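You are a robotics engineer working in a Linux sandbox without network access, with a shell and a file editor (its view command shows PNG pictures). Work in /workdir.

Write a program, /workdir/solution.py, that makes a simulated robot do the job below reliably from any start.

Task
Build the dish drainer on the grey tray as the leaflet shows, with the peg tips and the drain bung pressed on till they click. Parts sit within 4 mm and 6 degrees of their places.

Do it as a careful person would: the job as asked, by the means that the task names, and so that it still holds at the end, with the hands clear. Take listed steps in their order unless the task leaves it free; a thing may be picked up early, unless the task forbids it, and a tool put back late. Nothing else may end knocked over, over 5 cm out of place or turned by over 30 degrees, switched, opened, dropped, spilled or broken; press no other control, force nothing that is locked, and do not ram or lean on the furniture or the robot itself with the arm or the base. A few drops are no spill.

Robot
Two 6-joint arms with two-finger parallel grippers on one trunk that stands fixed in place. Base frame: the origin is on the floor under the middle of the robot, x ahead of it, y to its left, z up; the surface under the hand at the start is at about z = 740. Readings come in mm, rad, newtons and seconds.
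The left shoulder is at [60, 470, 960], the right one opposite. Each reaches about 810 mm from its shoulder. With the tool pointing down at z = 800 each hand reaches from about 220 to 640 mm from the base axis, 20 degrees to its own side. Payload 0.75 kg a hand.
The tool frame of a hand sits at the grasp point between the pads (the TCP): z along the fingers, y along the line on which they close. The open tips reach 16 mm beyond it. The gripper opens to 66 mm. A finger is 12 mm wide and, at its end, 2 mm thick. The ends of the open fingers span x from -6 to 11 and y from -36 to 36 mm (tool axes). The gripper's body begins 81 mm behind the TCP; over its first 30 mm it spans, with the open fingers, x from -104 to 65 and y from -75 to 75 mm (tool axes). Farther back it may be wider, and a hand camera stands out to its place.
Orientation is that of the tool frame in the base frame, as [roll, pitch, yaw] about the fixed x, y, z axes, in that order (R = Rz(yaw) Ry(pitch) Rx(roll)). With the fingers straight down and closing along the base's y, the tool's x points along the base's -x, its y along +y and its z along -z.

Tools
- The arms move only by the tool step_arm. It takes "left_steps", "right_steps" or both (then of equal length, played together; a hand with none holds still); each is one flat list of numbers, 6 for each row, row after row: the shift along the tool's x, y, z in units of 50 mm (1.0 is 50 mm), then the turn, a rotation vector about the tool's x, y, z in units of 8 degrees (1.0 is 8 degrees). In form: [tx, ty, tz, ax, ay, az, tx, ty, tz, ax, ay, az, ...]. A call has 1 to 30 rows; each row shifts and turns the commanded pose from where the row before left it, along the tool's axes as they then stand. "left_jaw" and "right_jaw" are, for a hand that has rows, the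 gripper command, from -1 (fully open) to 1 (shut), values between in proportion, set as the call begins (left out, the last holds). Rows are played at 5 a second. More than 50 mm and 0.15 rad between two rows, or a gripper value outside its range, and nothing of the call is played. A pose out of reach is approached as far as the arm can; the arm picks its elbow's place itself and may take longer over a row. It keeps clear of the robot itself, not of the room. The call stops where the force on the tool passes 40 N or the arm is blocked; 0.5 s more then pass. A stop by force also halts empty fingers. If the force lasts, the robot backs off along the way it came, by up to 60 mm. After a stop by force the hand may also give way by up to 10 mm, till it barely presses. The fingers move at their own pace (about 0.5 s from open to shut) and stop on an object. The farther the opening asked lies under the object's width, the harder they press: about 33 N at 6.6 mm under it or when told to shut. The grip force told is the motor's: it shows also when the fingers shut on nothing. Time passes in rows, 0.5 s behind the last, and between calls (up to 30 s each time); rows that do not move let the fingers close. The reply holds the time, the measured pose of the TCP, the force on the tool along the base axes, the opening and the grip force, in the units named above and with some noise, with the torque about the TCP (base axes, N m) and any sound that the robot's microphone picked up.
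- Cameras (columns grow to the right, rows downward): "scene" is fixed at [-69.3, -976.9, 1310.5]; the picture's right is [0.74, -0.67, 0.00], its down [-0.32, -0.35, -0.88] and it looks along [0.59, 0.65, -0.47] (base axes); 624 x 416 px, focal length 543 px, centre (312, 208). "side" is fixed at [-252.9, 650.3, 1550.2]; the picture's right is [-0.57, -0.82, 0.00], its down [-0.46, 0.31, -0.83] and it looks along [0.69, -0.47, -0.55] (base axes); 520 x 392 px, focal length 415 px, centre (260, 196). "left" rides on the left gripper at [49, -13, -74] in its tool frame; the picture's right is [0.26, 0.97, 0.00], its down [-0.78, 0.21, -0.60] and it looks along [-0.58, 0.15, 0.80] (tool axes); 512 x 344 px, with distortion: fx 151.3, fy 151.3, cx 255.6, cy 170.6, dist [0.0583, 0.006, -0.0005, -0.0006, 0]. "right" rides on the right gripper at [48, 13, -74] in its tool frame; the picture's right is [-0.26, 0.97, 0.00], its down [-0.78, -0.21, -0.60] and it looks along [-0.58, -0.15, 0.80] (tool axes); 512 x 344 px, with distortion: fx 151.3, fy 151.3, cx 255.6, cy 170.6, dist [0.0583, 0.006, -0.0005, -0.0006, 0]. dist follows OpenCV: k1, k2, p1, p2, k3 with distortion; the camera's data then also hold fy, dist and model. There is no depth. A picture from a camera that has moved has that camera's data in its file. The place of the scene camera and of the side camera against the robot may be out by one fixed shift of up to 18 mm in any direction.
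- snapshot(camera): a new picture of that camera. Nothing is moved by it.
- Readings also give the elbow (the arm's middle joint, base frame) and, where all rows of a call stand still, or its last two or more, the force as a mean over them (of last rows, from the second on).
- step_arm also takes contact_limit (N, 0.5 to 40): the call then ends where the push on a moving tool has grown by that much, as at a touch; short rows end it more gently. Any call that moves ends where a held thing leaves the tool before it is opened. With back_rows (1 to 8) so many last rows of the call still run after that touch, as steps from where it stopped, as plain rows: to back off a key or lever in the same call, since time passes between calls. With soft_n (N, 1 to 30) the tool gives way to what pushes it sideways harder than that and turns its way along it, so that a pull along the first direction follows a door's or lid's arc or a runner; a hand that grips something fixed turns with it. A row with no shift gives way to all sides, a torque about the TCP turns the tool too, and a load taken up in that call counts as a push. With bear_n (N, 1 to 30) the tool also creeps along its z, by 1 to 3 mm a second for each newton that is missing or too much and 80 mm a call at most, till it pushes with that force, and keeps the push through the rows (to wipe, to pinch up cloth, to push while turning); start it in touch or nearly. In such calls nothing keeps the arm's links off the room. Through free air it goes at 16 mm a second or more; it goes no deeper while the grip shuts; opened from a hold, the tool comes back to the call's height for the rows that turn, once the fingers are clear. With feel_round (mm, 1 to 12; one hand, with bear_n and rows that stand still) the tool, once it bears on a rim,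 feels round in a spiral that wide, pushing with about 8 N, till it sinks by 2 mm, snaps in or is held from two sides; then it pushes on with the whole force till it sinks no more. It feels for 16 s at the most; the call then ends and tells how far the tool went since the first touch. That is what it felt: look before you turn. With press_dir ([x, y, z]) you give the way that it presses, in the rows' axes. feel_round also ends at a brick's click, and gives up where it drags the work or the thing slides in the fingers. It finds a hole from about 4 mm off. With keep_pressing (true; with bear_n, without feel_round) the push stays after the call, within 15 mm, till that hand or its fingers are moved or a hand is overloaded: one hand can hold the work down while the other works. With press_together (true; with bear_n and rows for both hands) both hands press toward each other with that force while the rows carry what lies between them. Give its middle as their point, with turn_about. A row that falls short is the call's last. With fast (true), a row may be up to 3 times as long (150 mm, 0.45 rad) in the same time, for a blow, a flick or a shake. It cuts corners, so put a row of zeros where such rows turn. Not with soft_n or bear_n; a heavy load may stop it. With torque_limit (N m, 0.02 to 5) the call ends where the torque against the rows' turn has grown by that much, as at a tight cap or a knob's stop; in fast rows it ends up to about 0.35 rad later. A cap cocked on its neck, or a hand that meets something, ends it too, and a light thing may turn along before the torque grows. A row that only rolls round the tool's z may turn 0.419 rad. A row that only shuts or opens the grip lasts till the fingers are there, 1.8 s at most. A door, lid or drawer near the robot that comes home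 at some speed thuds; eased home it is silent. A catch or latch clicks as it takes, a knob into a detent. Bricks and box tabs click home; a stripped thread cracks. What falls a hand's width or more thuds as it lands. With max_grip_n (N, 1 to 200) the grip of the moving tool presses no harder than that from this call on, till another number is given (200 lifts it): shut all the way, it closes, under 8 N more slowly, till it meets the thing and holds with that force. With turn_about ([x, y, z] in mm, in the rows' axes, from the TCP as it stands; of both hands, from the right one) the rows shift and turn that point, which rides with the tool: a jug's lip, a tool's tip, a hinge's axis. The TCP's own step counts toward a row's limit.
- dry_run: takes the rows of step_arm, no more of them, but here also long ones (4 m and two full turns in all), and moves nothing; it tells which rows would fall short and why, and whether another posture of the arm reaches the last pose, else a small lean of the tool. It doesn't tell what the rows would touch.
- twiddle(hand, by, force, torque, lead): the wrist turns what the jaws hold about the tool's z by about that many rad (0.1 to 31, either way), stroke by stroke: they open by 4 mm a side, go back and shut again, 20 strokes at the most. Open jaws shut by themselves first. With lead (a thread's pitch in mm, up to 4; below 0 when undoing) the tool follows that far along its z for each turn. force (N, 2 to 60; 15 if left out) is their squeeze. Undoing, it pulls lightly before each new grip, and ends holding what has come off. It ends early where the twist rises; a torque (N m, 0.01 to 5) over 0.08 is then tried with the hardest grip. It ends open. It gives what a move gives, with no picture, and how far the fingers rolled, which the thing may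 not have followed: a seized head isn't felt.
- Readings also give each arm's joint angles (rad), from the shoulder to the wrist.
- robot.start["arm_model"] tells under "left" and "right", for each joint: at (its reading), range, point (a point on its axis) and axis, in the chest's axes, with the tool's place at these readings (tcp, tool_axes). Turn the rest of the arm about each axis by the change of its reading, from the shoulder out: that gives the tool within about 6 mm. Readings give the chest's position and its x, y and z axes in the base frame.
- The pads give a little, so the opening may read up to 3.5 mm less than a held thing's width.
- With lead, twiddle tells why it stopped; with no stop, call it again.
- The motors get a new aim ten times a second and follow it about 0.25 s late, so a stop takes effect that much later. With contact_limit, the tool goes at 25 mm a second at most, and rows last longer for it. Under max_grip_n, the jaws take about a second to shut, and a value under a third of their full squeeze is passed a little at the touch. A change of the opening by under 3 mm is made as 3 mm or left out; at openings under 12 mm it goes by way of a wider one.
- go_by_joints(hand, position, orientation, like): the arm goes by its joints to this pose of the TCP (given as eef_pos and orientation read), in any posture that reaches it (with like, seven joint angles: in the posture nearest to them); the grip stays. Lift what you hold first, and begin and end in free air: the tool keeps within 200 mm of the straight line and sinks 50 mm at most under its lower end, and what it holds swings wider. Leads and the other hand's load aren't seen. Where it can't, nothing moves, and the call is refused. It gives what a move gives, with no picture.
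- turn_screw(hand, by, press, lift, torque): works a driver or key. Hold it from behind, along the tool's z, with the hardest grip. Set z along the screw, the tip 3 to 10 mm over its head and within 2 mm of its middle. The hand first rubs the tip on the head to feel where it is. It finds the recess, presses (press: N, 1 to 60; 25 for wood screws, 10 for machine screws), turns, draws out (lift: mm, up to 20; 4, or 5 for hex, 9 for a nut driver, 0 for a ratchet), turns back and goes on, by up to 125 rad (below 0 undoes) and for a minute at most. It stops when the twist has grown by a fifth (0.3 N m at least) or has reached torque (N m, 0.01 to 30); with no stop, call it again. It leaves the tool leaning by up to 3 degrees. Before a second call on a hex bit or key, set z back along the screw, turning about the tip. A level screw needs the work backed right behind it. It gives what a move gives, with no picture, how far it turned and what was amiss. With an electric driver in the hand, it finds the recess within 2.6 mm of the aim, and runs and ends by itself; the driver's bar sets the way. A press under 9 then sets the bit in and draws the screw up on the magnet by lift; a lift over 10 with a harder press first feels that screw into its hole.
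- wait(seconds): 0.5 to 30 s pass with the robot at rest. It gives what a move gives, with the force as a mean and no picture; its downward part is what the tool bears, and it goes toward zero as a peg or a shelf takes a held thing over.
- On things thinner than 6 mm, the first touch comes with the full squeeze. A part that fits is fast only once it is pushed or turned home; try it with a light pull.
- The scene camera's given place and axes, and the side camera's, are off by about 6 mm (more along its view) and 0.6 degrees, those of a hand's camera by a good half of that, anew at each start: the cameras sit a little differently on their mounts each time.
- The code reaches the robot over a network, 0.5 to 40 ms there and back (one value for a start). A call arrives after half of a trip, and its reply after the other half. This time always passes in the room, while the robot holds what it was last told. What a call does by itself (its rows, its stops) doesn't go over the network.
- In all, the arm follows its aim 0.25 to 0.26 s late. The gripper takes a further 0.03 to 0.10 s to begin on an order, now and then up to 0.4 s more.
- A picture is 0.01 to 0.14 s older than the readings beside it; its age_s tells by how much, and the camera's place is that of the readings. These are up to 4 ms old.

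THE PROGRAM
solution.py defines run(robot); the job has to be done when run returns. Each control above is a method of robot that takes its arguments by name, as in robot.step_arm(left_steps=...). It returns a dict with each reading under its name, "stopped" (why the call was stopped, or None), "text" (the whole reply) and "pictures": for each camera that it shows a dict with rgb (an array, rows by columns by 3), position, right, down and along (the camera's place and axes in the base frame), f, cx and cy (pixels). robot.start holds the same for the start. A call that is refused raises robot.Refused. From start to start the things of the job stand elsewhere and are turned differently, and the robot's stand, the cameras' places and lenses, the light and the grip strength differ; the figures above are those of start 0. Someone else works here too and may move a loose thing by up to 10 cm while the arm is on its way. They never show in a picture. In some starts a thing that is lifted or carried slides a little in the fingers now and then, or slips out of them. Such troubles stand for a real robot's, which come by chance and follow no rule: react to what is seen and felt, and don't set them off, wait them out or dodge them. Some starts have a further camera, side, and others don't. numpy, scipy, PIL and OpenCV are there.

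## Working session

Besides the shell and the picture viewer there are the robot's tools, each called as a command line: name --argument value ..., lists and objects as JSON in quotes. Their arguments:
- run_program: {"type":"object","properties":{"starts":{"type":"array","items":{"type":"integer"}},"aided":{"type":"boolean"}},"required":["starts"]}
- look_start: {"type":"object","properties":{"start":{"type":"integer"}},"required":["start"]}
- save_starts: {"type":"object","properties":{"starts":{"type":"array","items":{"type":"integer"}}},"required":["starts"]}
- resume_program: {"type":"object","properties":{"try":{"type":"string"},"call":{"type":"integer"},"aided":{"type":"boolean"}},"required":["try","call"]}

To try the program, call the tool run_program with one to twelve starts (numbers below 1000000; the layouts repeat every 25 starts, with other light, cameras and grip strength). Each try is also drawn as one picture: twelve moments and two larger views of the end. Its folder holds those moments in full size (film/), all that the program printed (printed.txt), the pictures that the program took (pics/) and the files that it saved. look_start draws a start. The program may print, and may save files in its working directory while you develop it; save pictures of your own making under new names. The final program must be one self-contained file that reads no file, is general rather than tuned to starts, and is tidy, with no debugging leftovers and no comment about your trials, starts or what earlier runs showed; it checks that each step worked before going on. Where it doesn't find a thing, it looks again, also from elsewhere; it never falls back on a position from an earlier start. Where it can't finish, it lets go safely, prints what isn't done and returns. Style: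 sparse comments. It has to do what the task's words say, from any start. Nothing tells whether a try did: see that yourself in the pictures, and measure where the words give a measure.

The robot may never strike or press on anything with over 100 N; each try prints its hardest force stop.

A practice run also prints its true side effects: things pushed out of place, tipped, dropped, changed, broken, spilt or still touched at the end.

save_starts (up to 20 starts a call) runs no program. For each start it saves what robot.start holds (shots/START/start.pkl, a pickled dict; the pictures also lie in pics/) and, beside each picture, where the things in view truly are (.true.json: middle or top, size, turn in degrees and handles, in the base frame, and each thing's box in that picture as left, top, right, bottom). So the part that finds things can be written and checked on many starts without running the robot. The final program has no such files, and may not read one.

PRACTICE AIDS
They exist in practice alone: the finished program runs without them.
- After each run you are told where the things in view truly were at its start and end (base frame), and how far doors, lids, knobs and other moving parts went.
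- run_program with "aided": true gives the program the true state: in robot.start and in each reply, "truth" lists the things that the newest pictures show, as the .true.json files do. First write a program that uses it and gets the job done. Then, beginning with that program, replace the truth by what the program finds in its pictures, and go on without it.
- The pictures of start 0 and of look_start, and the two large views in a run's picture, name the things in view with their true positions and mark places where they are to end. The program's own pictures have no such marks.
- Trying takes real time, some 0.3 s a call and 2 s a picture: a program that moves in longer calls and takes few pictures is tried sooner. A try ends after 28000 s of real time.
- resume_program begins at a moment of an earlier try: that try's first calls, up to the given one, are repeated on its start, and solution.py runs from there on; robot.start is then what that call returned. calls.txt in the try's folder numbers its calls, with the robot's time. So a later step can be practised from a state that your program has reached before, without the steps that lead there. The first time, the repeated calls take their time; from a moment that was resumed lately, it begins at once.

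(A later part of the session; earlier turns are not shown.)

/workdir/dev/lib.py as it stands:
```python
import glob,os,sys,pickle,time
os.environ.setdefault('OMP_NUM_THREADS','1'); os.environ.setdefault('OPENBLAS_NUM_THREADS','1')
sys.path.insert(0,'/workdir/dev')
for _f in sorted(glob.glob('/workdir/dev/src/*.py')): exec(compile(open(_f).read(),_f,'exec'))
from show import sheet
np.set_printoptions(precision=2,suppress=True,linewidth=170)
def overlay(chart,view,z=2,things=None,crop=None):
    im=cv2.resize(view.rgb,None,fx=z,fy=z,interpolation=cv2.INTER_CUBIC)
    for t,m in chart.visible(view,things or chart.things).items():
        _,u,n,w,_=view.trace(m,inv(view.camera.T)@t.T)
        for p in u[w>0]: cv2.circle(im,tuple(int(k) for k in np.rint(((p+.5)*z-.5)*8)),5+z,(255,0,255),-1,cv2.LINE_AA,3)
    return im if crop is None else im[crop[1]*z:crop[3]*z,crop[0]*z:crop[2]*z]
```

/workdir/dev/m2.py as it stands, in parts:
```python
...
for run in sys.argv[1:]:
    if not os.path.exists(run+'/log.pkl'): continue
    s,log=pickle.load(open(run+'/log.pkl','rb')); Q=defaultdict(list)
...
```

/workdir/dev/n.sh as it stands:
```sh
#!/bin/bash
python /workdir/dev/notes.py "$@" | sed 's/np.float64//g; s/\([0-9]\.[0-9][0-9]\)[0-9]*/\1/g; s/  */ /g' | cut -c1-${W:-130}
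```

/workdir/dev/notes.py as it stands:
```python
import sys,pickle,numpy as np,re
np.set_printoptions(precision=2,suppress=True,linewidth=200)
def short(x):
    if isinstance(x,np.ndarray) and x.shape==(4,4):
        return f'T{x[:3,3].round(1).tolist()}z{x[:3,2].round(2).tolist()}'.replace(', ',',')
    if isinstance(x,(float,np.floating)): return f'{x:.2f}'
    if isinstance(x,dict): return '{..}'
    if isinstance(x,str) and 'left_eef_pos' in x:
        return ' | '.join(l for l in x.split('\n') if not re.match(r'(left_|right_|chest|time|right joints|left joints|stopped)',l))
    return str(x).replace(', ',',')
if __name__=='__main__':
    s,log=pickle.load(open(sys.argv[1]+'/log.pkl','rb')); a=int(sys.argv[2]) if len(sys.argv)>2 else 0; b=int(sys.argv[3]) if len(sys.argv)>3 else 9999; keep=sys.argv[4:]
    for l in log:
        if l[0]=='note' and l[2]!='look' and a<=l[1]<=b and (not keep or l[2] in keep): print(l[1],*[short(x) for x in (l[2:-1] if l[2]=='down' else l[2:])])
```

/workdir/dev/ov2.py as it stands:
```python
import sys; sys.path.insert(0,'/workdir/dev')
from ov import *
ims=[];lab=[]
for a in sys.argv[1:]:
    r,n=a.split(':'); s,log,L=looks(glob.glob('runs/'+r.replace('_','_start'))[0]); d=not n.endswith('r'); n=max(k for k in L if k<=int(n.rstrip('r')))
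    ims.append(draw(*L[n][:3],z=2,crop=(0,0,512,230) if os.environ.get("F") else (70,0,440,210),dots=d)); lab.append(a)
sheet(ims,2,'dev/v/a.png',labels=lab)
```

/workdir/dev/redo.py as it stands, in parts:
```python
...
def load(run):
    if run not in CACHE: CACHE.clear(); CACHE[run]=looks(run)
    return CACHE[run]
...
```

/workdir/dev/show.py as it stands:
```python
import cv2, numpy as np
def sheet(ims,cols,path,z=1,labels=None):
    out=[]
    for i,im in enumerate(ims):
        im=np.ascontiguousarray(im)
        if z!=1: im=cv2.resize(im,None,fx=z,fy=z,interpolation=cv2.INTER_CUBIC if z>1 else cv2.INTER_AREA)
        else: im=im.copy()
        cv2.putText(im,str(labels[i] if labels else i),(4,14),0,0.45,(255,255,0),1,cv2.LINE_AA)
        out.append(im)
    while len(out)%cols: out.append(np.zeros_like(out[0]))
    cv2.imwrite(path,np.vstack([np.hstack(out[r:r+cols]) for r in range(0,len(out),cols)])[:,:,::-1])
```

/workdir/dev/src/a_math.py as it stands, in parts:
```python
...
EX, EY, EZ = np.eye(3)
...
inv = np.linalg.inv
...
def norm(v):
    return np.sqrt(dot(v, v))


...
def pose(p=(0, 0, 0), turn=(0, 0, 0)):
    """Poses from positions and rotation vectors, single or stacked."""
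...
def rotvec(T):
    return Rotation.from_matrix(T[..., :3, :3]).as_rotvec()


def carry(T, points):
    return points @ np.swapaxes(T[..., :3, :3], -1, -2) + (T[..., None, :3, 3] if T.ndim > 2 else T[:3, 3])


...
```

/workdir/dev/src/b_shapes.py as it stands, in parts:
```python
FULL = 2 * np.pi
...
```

View /workdir/runs/013_start92/film.png

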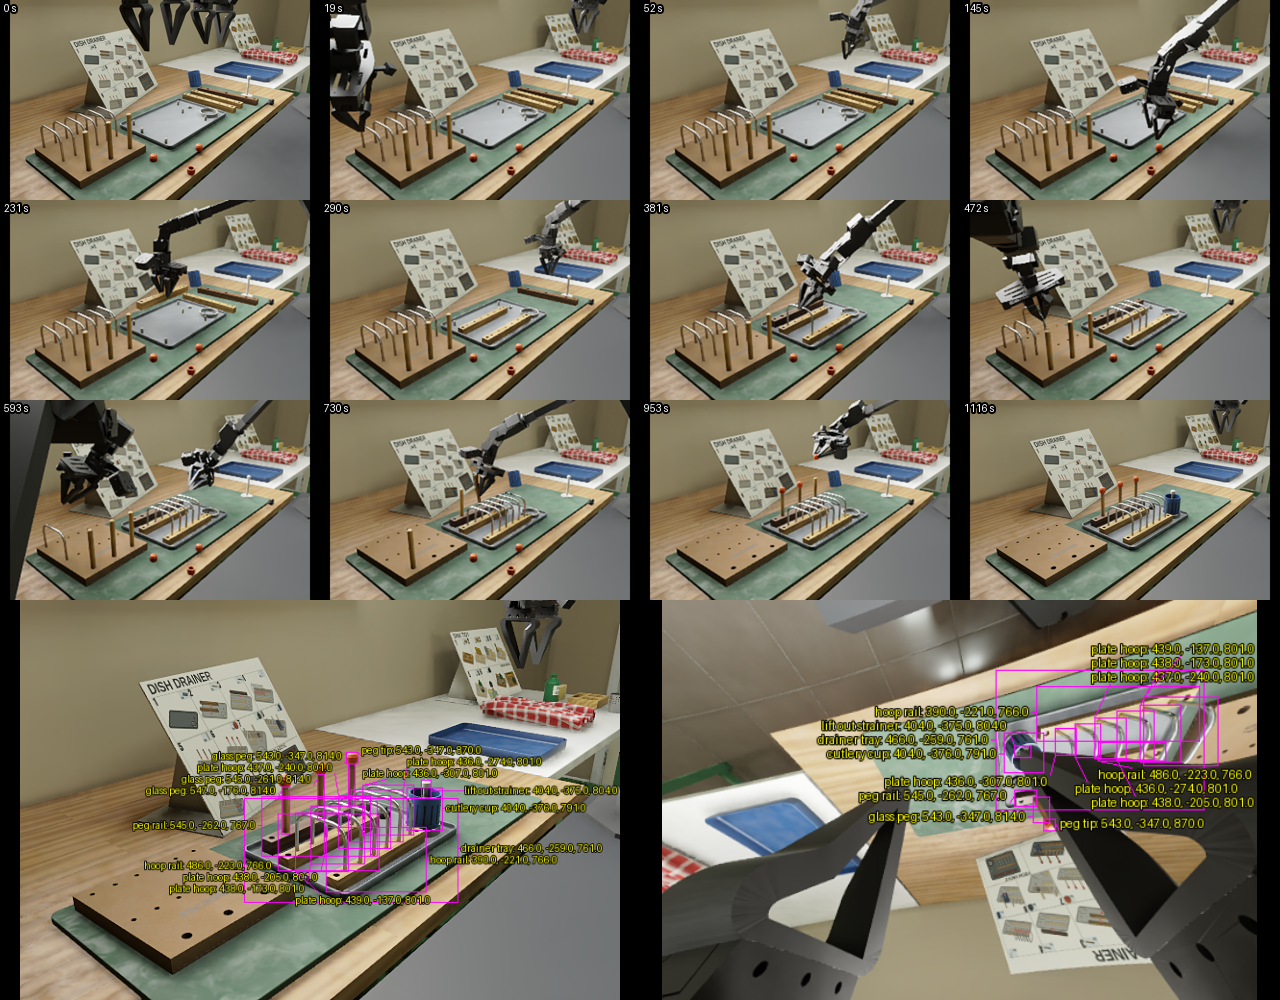

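```bash
cd /workdir; dev/n.sh runs/013_start76 930 1167 plan near down push released setback find | head -75; python dev/ov2.py 013_76:965 013_76:965r 013_76:1000 013_76:1000r 013_76:1060 013_76:1060r
```

```text
930 down 2.50 [0.57 2.33 3.98] [4.5 2.4 6.9]
931 down -0.50 [0.83 2.69 2.52] [4.1 2.4 7.5]
933 push 6 [-1.01 2.42 1. ] [ 3.7 2.4 12. ] 18.50 
934 push 10 [-2.28 1.49 0.2 ] [ 2.1 1.2 16.8] 18.50 
935 push 14 [-3.49 0.96 0.08] [ 5.3 4.6 22.8] 18.50 
936 push 18 [-5.64 -0.2 -0.74] [-2.1 -1.4 26.7] 18.50 
937 push 22 [-6.04 -0.52 -1.04] [ 1.4 0.5 30. ] 18.50 
943 push 6 [-1.29 1.23 -0.62] [ 1.4 0.5 14.5] 18.50 
944 push 10 [-1.51 1.3 -0.74] [ 3. 1.8 18.3] 18.50 
945 push 14 [-3.01 0.57 -1.16] [ 5.6 2.9 22.4] 18.50 
946 push 18 [-4.54 -1.07 -1.65] [ 1. 1.2 24.9] 18.50 
947 push 22 [-6.93 -3.1 -5.65] [ 5.3 2.5 20.4] 18.80 
951 released tip [-0.01 -0.01 0. ] 0.14 54.20 True
951 plan tip {..}
973 near [0. 0.] [ 0.1 0.07 14.12] 1.02
974 down 9.00 [ 0.07 0.76 10.87] [1. 0.2 4.3]
975 down 6.00 [ 1. 1.42 10.53] [1.5 0.3 7.2]
982 near [0. 0.] [ 0.1 0.28 13.97] 1.05
983 down 9.00 [ 0.63 0.78 10.02] [2.1 1.7 5.5]
984 down 6.00 [0.62 0.65 9.91] [-0.2 0. 5.3]
989 near [-0.89 -1.33] [-1.06 -1.17 13.58] 1.06
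990 down 9.00 [-1.07 -0.41 10.46] [1.2 0.1 2.1]
991 down 6.00 [-0.56 0.58 10.29] [0.8 0.9 4.5]
996 near [0.89 1.33] [ 1.23 1.61 14.4 ] 1.05
997 down 9.00 [ 0.99 1.83 10.16] [2.4 0.6 5. ]
998 down 6.00 [1.73 2.45 9.81] [1.5 0.5 4.9]
1003 near [ 0.7 -1.44] [ 0.4 -1.5 14.5] 1.02
1004 down 9.00 [ 0.75 -0.84 10.21] [ 1.1 -0.5 4. ]
1005 down 6.00 [ 1.87 0.17 10.07] [1.4 1.3 5.3]
1014 near [-0.7 1.44] [-0.67 1.01 14.43] 1.06
1015 down 9.00 [-0.4 2.59 9.93] [1.2 0.5 3.6]
1016 down 6.00 [0.88 3.5 9.5 ] [2.2 1.8 7.7]
1021 near [-1.6 0.11] [-1.56 0.43 13.98] 0.98
1022 down 9.00 [-1.83 0.21 10.01] [1.6 0.1 3.3]
1023 down 6.00 [-1. 1.14 9.67] [1.9 0. 6.6]
1028 near [ 1.6 -0.11] [ 1.43 0.03 13.15] 0.97
1029 down 9.00 [1.62 0.56 9.84] [1.4 0.5 2.6]
1030 down 6.00 [2.06 1.28 9.77] [1.8 0.2 5.6]
1030 setback the tip did not go in
1034 plan tip {..}
1043 near [0. 0.] [0.42 0.11 3.02] 1.05
1044 down -0.50 [ 0.4 0.58 -0.41] [-4.7 -0.9 2.3]
1047 plan tip {..}
1068 near [0. 0.] [ 0.2 -0.2 14.08] 0.94
1069 down 9.00 [ 0.72 -0.3 13.28] [ 0.6 -1.5 3. ]
1074 near [0. 0.] [-0.14 0.25 13.46] 0.95
1075 down 9.00 [ 1.63 0.56 13.05] [-1.4 2.1 6.2]
1080 near [-0.72 1.43] [-0.58 1.2 14.07] 0.95
1081 down 9.00 [ 0.41 1.23 13.47] [ 1.1 -1.1 3.4]
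1088 near [ 0.72 -1.43] [ 1.05 -1.55 13.96] 0.94
1089 down 9.00 [ 1.81 -1.47 13.04] [-1. 0.7 7.5]
1094 near [-1.6 0.09] [-1.85 0.01 13.38] 1.05
1095 down 9.00 [-0.34 0.25 13.08] [-0.5 0.6 5. ]
1100 near [ 1.6 -0.09] [ 1.34 -0.33 14.02] 1.04
1101 down 9.00 [ 2.64 -0.38 13.42] [-0.5 1.3 6. ]
1106 near [0.88 1.34] [ 1.06 1.51 13.85] 1.02
1107 down 9.00 [ 3.28 1.82 13.15] [ 3.1 -2. 5.2]
1114 near [-0.88 -1.34] [-0.8 -0.95 13.67] 1.02
1115 down 9.00 [-0.1 -2. 13.45] [-1.1 0.6 5.5]
1115 setback the tip did not go in
1119 plan tip {..}
1128 near [0. 0.] [-0.13 0.42 2.03] 0.79
1129 down -0.50 [ 0.74 -0.21 0.01] [-4.4 3.1 2.6]
1132 plan tip {..}
1157 near [0. 0.] [ 0.38 -0.05 14.21] 0.93
1158 down 9.00 [0.78 0.72 9.67] [1.7 0.4 3.3]
1159 down 6.00 [0.9 1. 8.56] [0.9 0. 4.6]
1161 push 6 [-1.27 -0.43 4.94] [0.8 1.2 7.4] 18.50 
1162 push 10 [-2.37 -0.64 3.12] [ 3. 1.4 14.9] 18.50 
1163 push 14 [-4.26 -1.76 -1.58] [-0.1 0.4 16.5] 18.50 heard: snap
1167 released tip [0.06 0.13 0.57] 1.00 54.32 True
1167 plan tip {..}
```

View /workdir/dev/v/a.png

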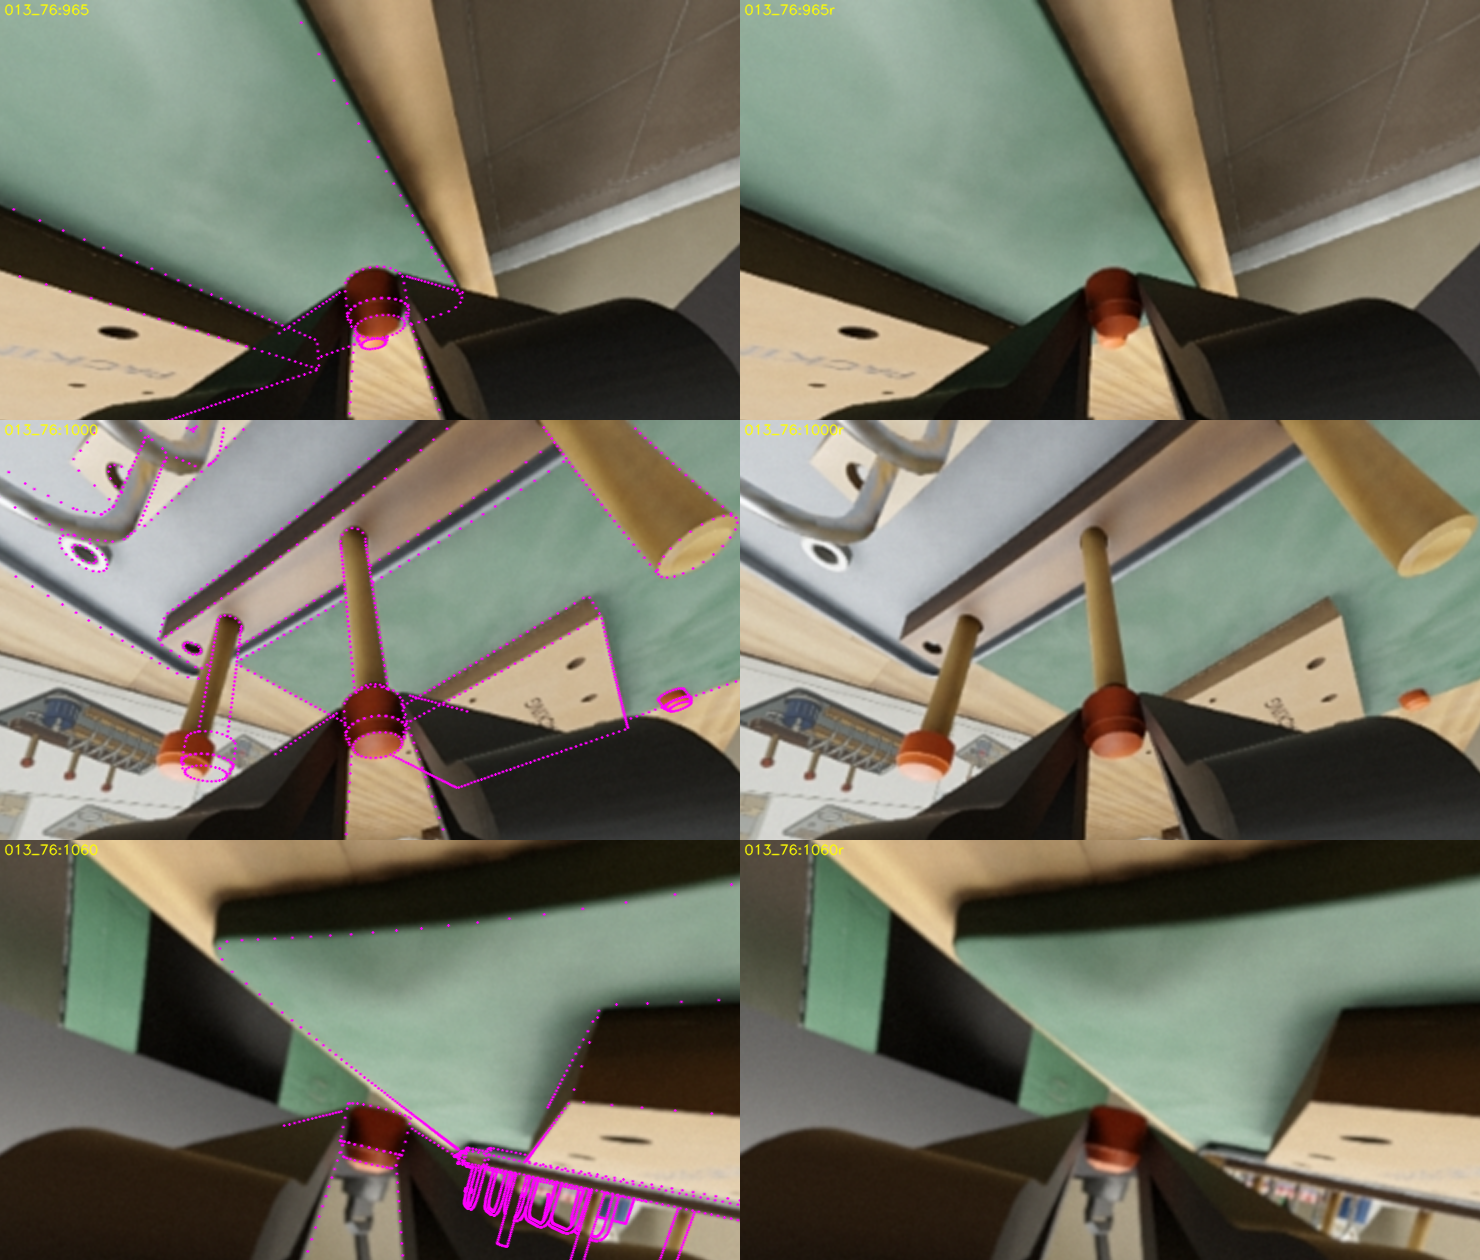

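```bash
cd /workdir; cat > dev/h9.py <<'E'
import sys; sys.path.insert(0,'/workdir/dev')
from lib import *
kinds=sys.argv[1].split(',')
for run in sys.argv[2:]:
    if not os.path.exists(run+'/log.pkl'): continue
    s,log=pickle.load(open(run+'/log.pkl','rb')); cur=None; st=None
    for l in log:
        if l[0]!='note': continue
        if l[2]=='look': st=l[4]; hand=l[3]
        if l[2]=='plan': cur=l[3] if 'passing' not in l[4] and 'stop' not in l[4] and l[3] in kinds else None; n=0; g=l[4]['grip']; arm=l[4]['arm']; downs=[]; P=[]; first=None
        if l[2]=='near' and cur:
            a=st['arms'][arm]; n+=1; downs.append(0)
            if a['held'] is None: cur=None; continue
            T=st['things'][a['held']][1]; X=inv(a['T'])@T
            if first is None:
                ideal=min((inv(t@g['T']) for t in pose(turn=EZ*np.linspace(0,FULL,360)[:,None])),key=lambda I:norm(rotvec(X@inv(I))))
                first=(np.degrees(np.arctan2(X[0,2],-X[2,2])),np.degrees(np.arcsin(X[1,2])),carry(X@inv(ideal),EZ*g['depth'])-EZ*g['depth'],a['width'],l[5])
        if l[2]=='down' and cur and downs: downs[-1]=round(l[4][2],1)
        if l[2]=='push' and cur: P.append(l)
        if l[2] in('released','setback') and cur:
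            if n: print(run[-11:].replace('start',''),l[1],cur,arm[0],f"z{carry(g['T'],EZ*g['depth'])[2]:.0f} lean {np.degrees(np.arctan2(-g['T'][0,2],-g['T'][2,2])):.0f}>{first[0]:.0f} roll {first[1]:.0f} mid",first[2].round(1),f'w{first[3]} q{first[4]:.2f}',l[2][:3],*map(float,downs),'|',len(P),*([P[-1][3],P[-1][4].round(0),P[-1][7][-4:]] if P else []))
            cur=None
E
python dev/h9.py tip runs/012* runs/013*; python dev/h9.py bung runs/012* runs/013*
```

```text
012_54 1871 tip r z8 lean -15>-15 roll -1 mid [ 0.  -0.9  1.2] w19.2 q1.00 rel 8.4 | 2 10 [-4. -1. -3.] snap
012_54 1901 tip r z11 lean -15>-16 roll -0 mid [ 0.7 -0.8 -0.1] w18.9 q0.93 rel 8.5 | 3 14 [-4. -1. -2.] snap
012_54 1980 tip r z11 lean -45>-44 roll -0 mid [ 0.1 -0.7  0.1] w18.9 q1.00 rel 8.9 | 2 10 [-3.  3. -1.] snap
012_67 1103 tip r z8 lean -15>-14 roll -0 mid [-1.7  0.3  1.3] w19.3 q0.76 rel 3.7 | 2 10 [-2. -0. -2.] snap
012_67 1177 tip r z8 lean -15>-14 roll 0 mid [2.  0.5 2.1] w19.0 q0.81 rel 5.8 | 3 14 [-4.  0. -1.] snap
012_67 1208 tip r z8 lean 60>59 roll -0 mid [0.2 0.5 1.7] w19.0 q1.00 rel 7.2 | 2 10 [-1. -1. -2.] snap
013_76 951 tip r z8 lean -15>-16 roll -1 mid [-2.5 -0.9  1. ] w17.8 q1.07 rel 10.9 2.5 | 10 22 [-7. -3. -6.] .0]]
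013_76 1030 tip r z8 lean -30>-30 roll -1 mid [-1.6 -0.8  2.7] w19.2 q1.02 set 10.5 9.9 10.3 9.8 10.1 9.5 9.7 9.8 | 0
013_76 1115 tip l z11 lean -60>-60 roll 0 mid [-2.9 -0.3  1.5] w19.0 q0.94 set 13.3 13.0 13.5 13.0 13.1 13.4 13.2 13.5 | 0
013_76 1167 tip r z11 lean -15>-15 roll -0 mid [ 1.5 -0.9 -0.5] w19.0 q0.93 rel 8.6 | 3 14 [-4. -2. -2.] snap
013_79 628 tip r z8 lean -15>-16 roll 1 mid [ 2.2 -0.1  0.8] w19.0 q0.80 rel 6.4 | 3 14 [-3. -1. -3.] snap
013_79 676 tip r z8 lean -15>-15 roll 0 mid [ 2.8 -0.1 -0.5] w19.5 q0.82 rel 10.4 7.2 | 3 14 [-4. -1. -2.] snap
013_79 756 tip r z11 lean 45>44 roll -0 mid [ 0.4 -0.2 -1. ] w19.0 q0.96 rel 8.6 | 3 14 [-2.  4. -1.] snap
013_85 629 tip r z8 lean -15>-14 roll -1 mid [ 0.4 -1.   1.2] w19.2 q0.80 rel 10.2 6.8 | 3 14 [-4. -1. -2.] snap
013_85 665 tip r z8 lean -0>0 roll -1 mid [-1.6 -0.4 -2.1] w18.8 q0.95 rel 8.5 | 3 14 [-1.  0. -2.] snap
013_85 700 tip r z8 lean -0>0 roll 0 mid [-0.8 -0.7 -3.2] w18.8 q1.03 rel 7.1 | 3 14 [-1.  2. -2.] snap
013_92 593 tip r z8 lean -15>-13 roll -1 mid [-0.4 -1.1  2. ] w17.5 q0.88 rel 9.2 8.7 | 8 14 [-4. -1. -8.] snap
013_92 654 tip r z8 lean -0>-1 roll 0 mid [ 1.1 -0.6 -0. ] w19.0 q0.80 rel 8.6 | 3 14 [-2.  1. -1.] snap
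013_92 691 tip r z8 lean 60>58 roll -1 mid [-0.7 -0.6  1.2] w19.0 q0.93 rel 7.3 | 2 10 [-1. -1. -1.] snap
013_93 628 tip l z11 lean 44>-44 roll 1 mid [0.1 0.3 0.5] w19.1 q0.99 set 9.6 9.5 12.4 10.7 12.5 12.3 12.6 9.9 | 0
013_93 699 tip l z8 lean -75>-75 roll -1 mid [ 1.1  0.5 -2.9] w19.6 q0.89 set 11.8 11.8 9.5 11.0 | 0
013_93 777 tip r z11 lean -30>-29 roll -1 mid [-2.7 -0.5  2.6] w19.4 q1.09 rel 3.0 | 13 18 [ -5.  -5. -10.] .0]]
013_93 825 tip r z8 lean 60>58 roll -0 mid [ 1.4 -0.3 -0.8] w19.0 q1.05 rel 6.1 | 2 10 [-3.  1. -2.] snap
013_93 855 tip r z8 lean -0>2 roll 0 mid [-3.4 -0.1 -1.8] w19.0 q0.90 rel 8.5 | 3 14 [-3. -1. -1.] snap
013_96 612 tip r z8 lean 30>28 roll -0 mid [-0.7 -0.8  0.6] w19.1 q0.98 rel 8.8 | 3 14 [-5. -1. -2.] snap
013_96 694 tip r z8 lean 45>45 roll 0 mid [-0.7 -0.3 -0.6] w19.1 q0.84 rel 9.3 9.1 9.2 9.1 9.2 9.6 8.7 | 2 10 [-3. -2. -1.] snap
013_96 750 tip r z8 lean 30>29 roll -0 mid [-1.1 -0.8  0.6] w19.4 q1.03 rel 6.5 | 2 10 [-2. -2. -2.] snap
013_98 730 tip r z8 lean -0>0 roll 0 mid [-1.2  0.8 -3. ] w19.0 q0.81 rel 8.3 | 3 14 [-3. -1. -1.] snap
013_98 761 tip r z8 lean -15>-15 roll 1 mid [1.8 0.5 1.1] w19.0 q0.89 rel 6.5 | 3 14 [-4. -2. -2.] snap
013_98 794 tip r z8 lean 30>30 roll -0 mid [-3.   0.6 -0.2] w17.5 q0.98 rel 2.6 | 2 10 [ 1. -1. -4.] snap
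012_67 1272 bung r z18 lean -0>-1 roll -0 mid [-3.1  0.4  0.9] w12.2 q0.96 rel 6.4 2.5 | 3 14 [ 1.  0. -2.] snap
013_79 816 bung r z7 lean 45>47 roll -0 mid [ 0.2 -0.2 -0.4] w23.2 q0.87 rel 5.7 | 3 14 [ 1.  1. -1.] snap
013_85 782 bung r z7 lean 30>32 roll 2 mid [-1.5 -0.4  0.6] w23.2 q1.11 set 8.6 6.7 8.1 9.2 5.9 8.4 9.1 6.4 | 0
013_85 844 bung r z18 lean 15>13 roll 2 mid [-1.9 -0.3 -0.6] w12.0 q1.00 rel 6.2 5.5 | 4 18 [-2.  0. -0.] snap
013_92 728 bung r z18 lean 15>16 roll -0 mid [ 2.6 -0.3  0.9] w12.2 q0.97 rel 6.6 5.8 | 3 14 [-0.  1. -0.] snap
013_96 815 bung r z18 lean -0>3 roll 2 mid [-1.6 -0.  -0.7] w12.2 q0.82 rel 6.5 6.5 7.0 3.3 | 0
013_98 889 bung r z18 lean -0>3 roll -2 mid [-0.2  0.4 -1.4] w12.2 q1.08 set 9.4 5.9 8.1 9.6 9.6 11.0 11.4 11.5 | 0
013_98 992 bung r z18 lean -0>5 roll -1 mid [-0.8  0.7 -0.3] w12.2 q1.07 set 8.5 7.5 8.1 8.9 8.7 8.9 9.2 9.2 | 0
013_98 1096 bung r z18 lean -0>5 roll 1 mid [-0.2  0.9  0.7] w12.2 q1.11 set 6.6 6.8 10.3 11.7 11.7 12.6 12.3 11.8 | 0
013_98 1202 bung r z18 lean -0>4 roll -1 mid [-0.6  0.4 -0.5] w12.2 q1.01 set 8.0 7.1 7.6 9.0 8.3 11.0 11.2 11.6 | 0
```

```bash
cd /workdir; wc -l dev/src/*; ls runs | tail -20
```

```text
    83 dev/src/a_math.py
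   226 dev/src/b_shapes.py
   376 dev/src/c_vision.py
    79 dev/src/d_links.py
   100 dev/src/e_find.py
   174 dev/src/f_arm.py
    31 dev/src/g_solid.py
   193 dev/src/h_world.py
   266 dev/src/i_plan.py
   211 dev/src/j_moves.py
   405 dev/src/k_job.py
  2144 total
011_start42
011_start43
011_start44
011_start49
012_start51
012_start54
012_start60
012_start62
012_start67
012_start68
012_start71
012_start73
013_start76
013_start79
013_start85
013_start87
013_start92
013_start93
013_start96
013_start98
```

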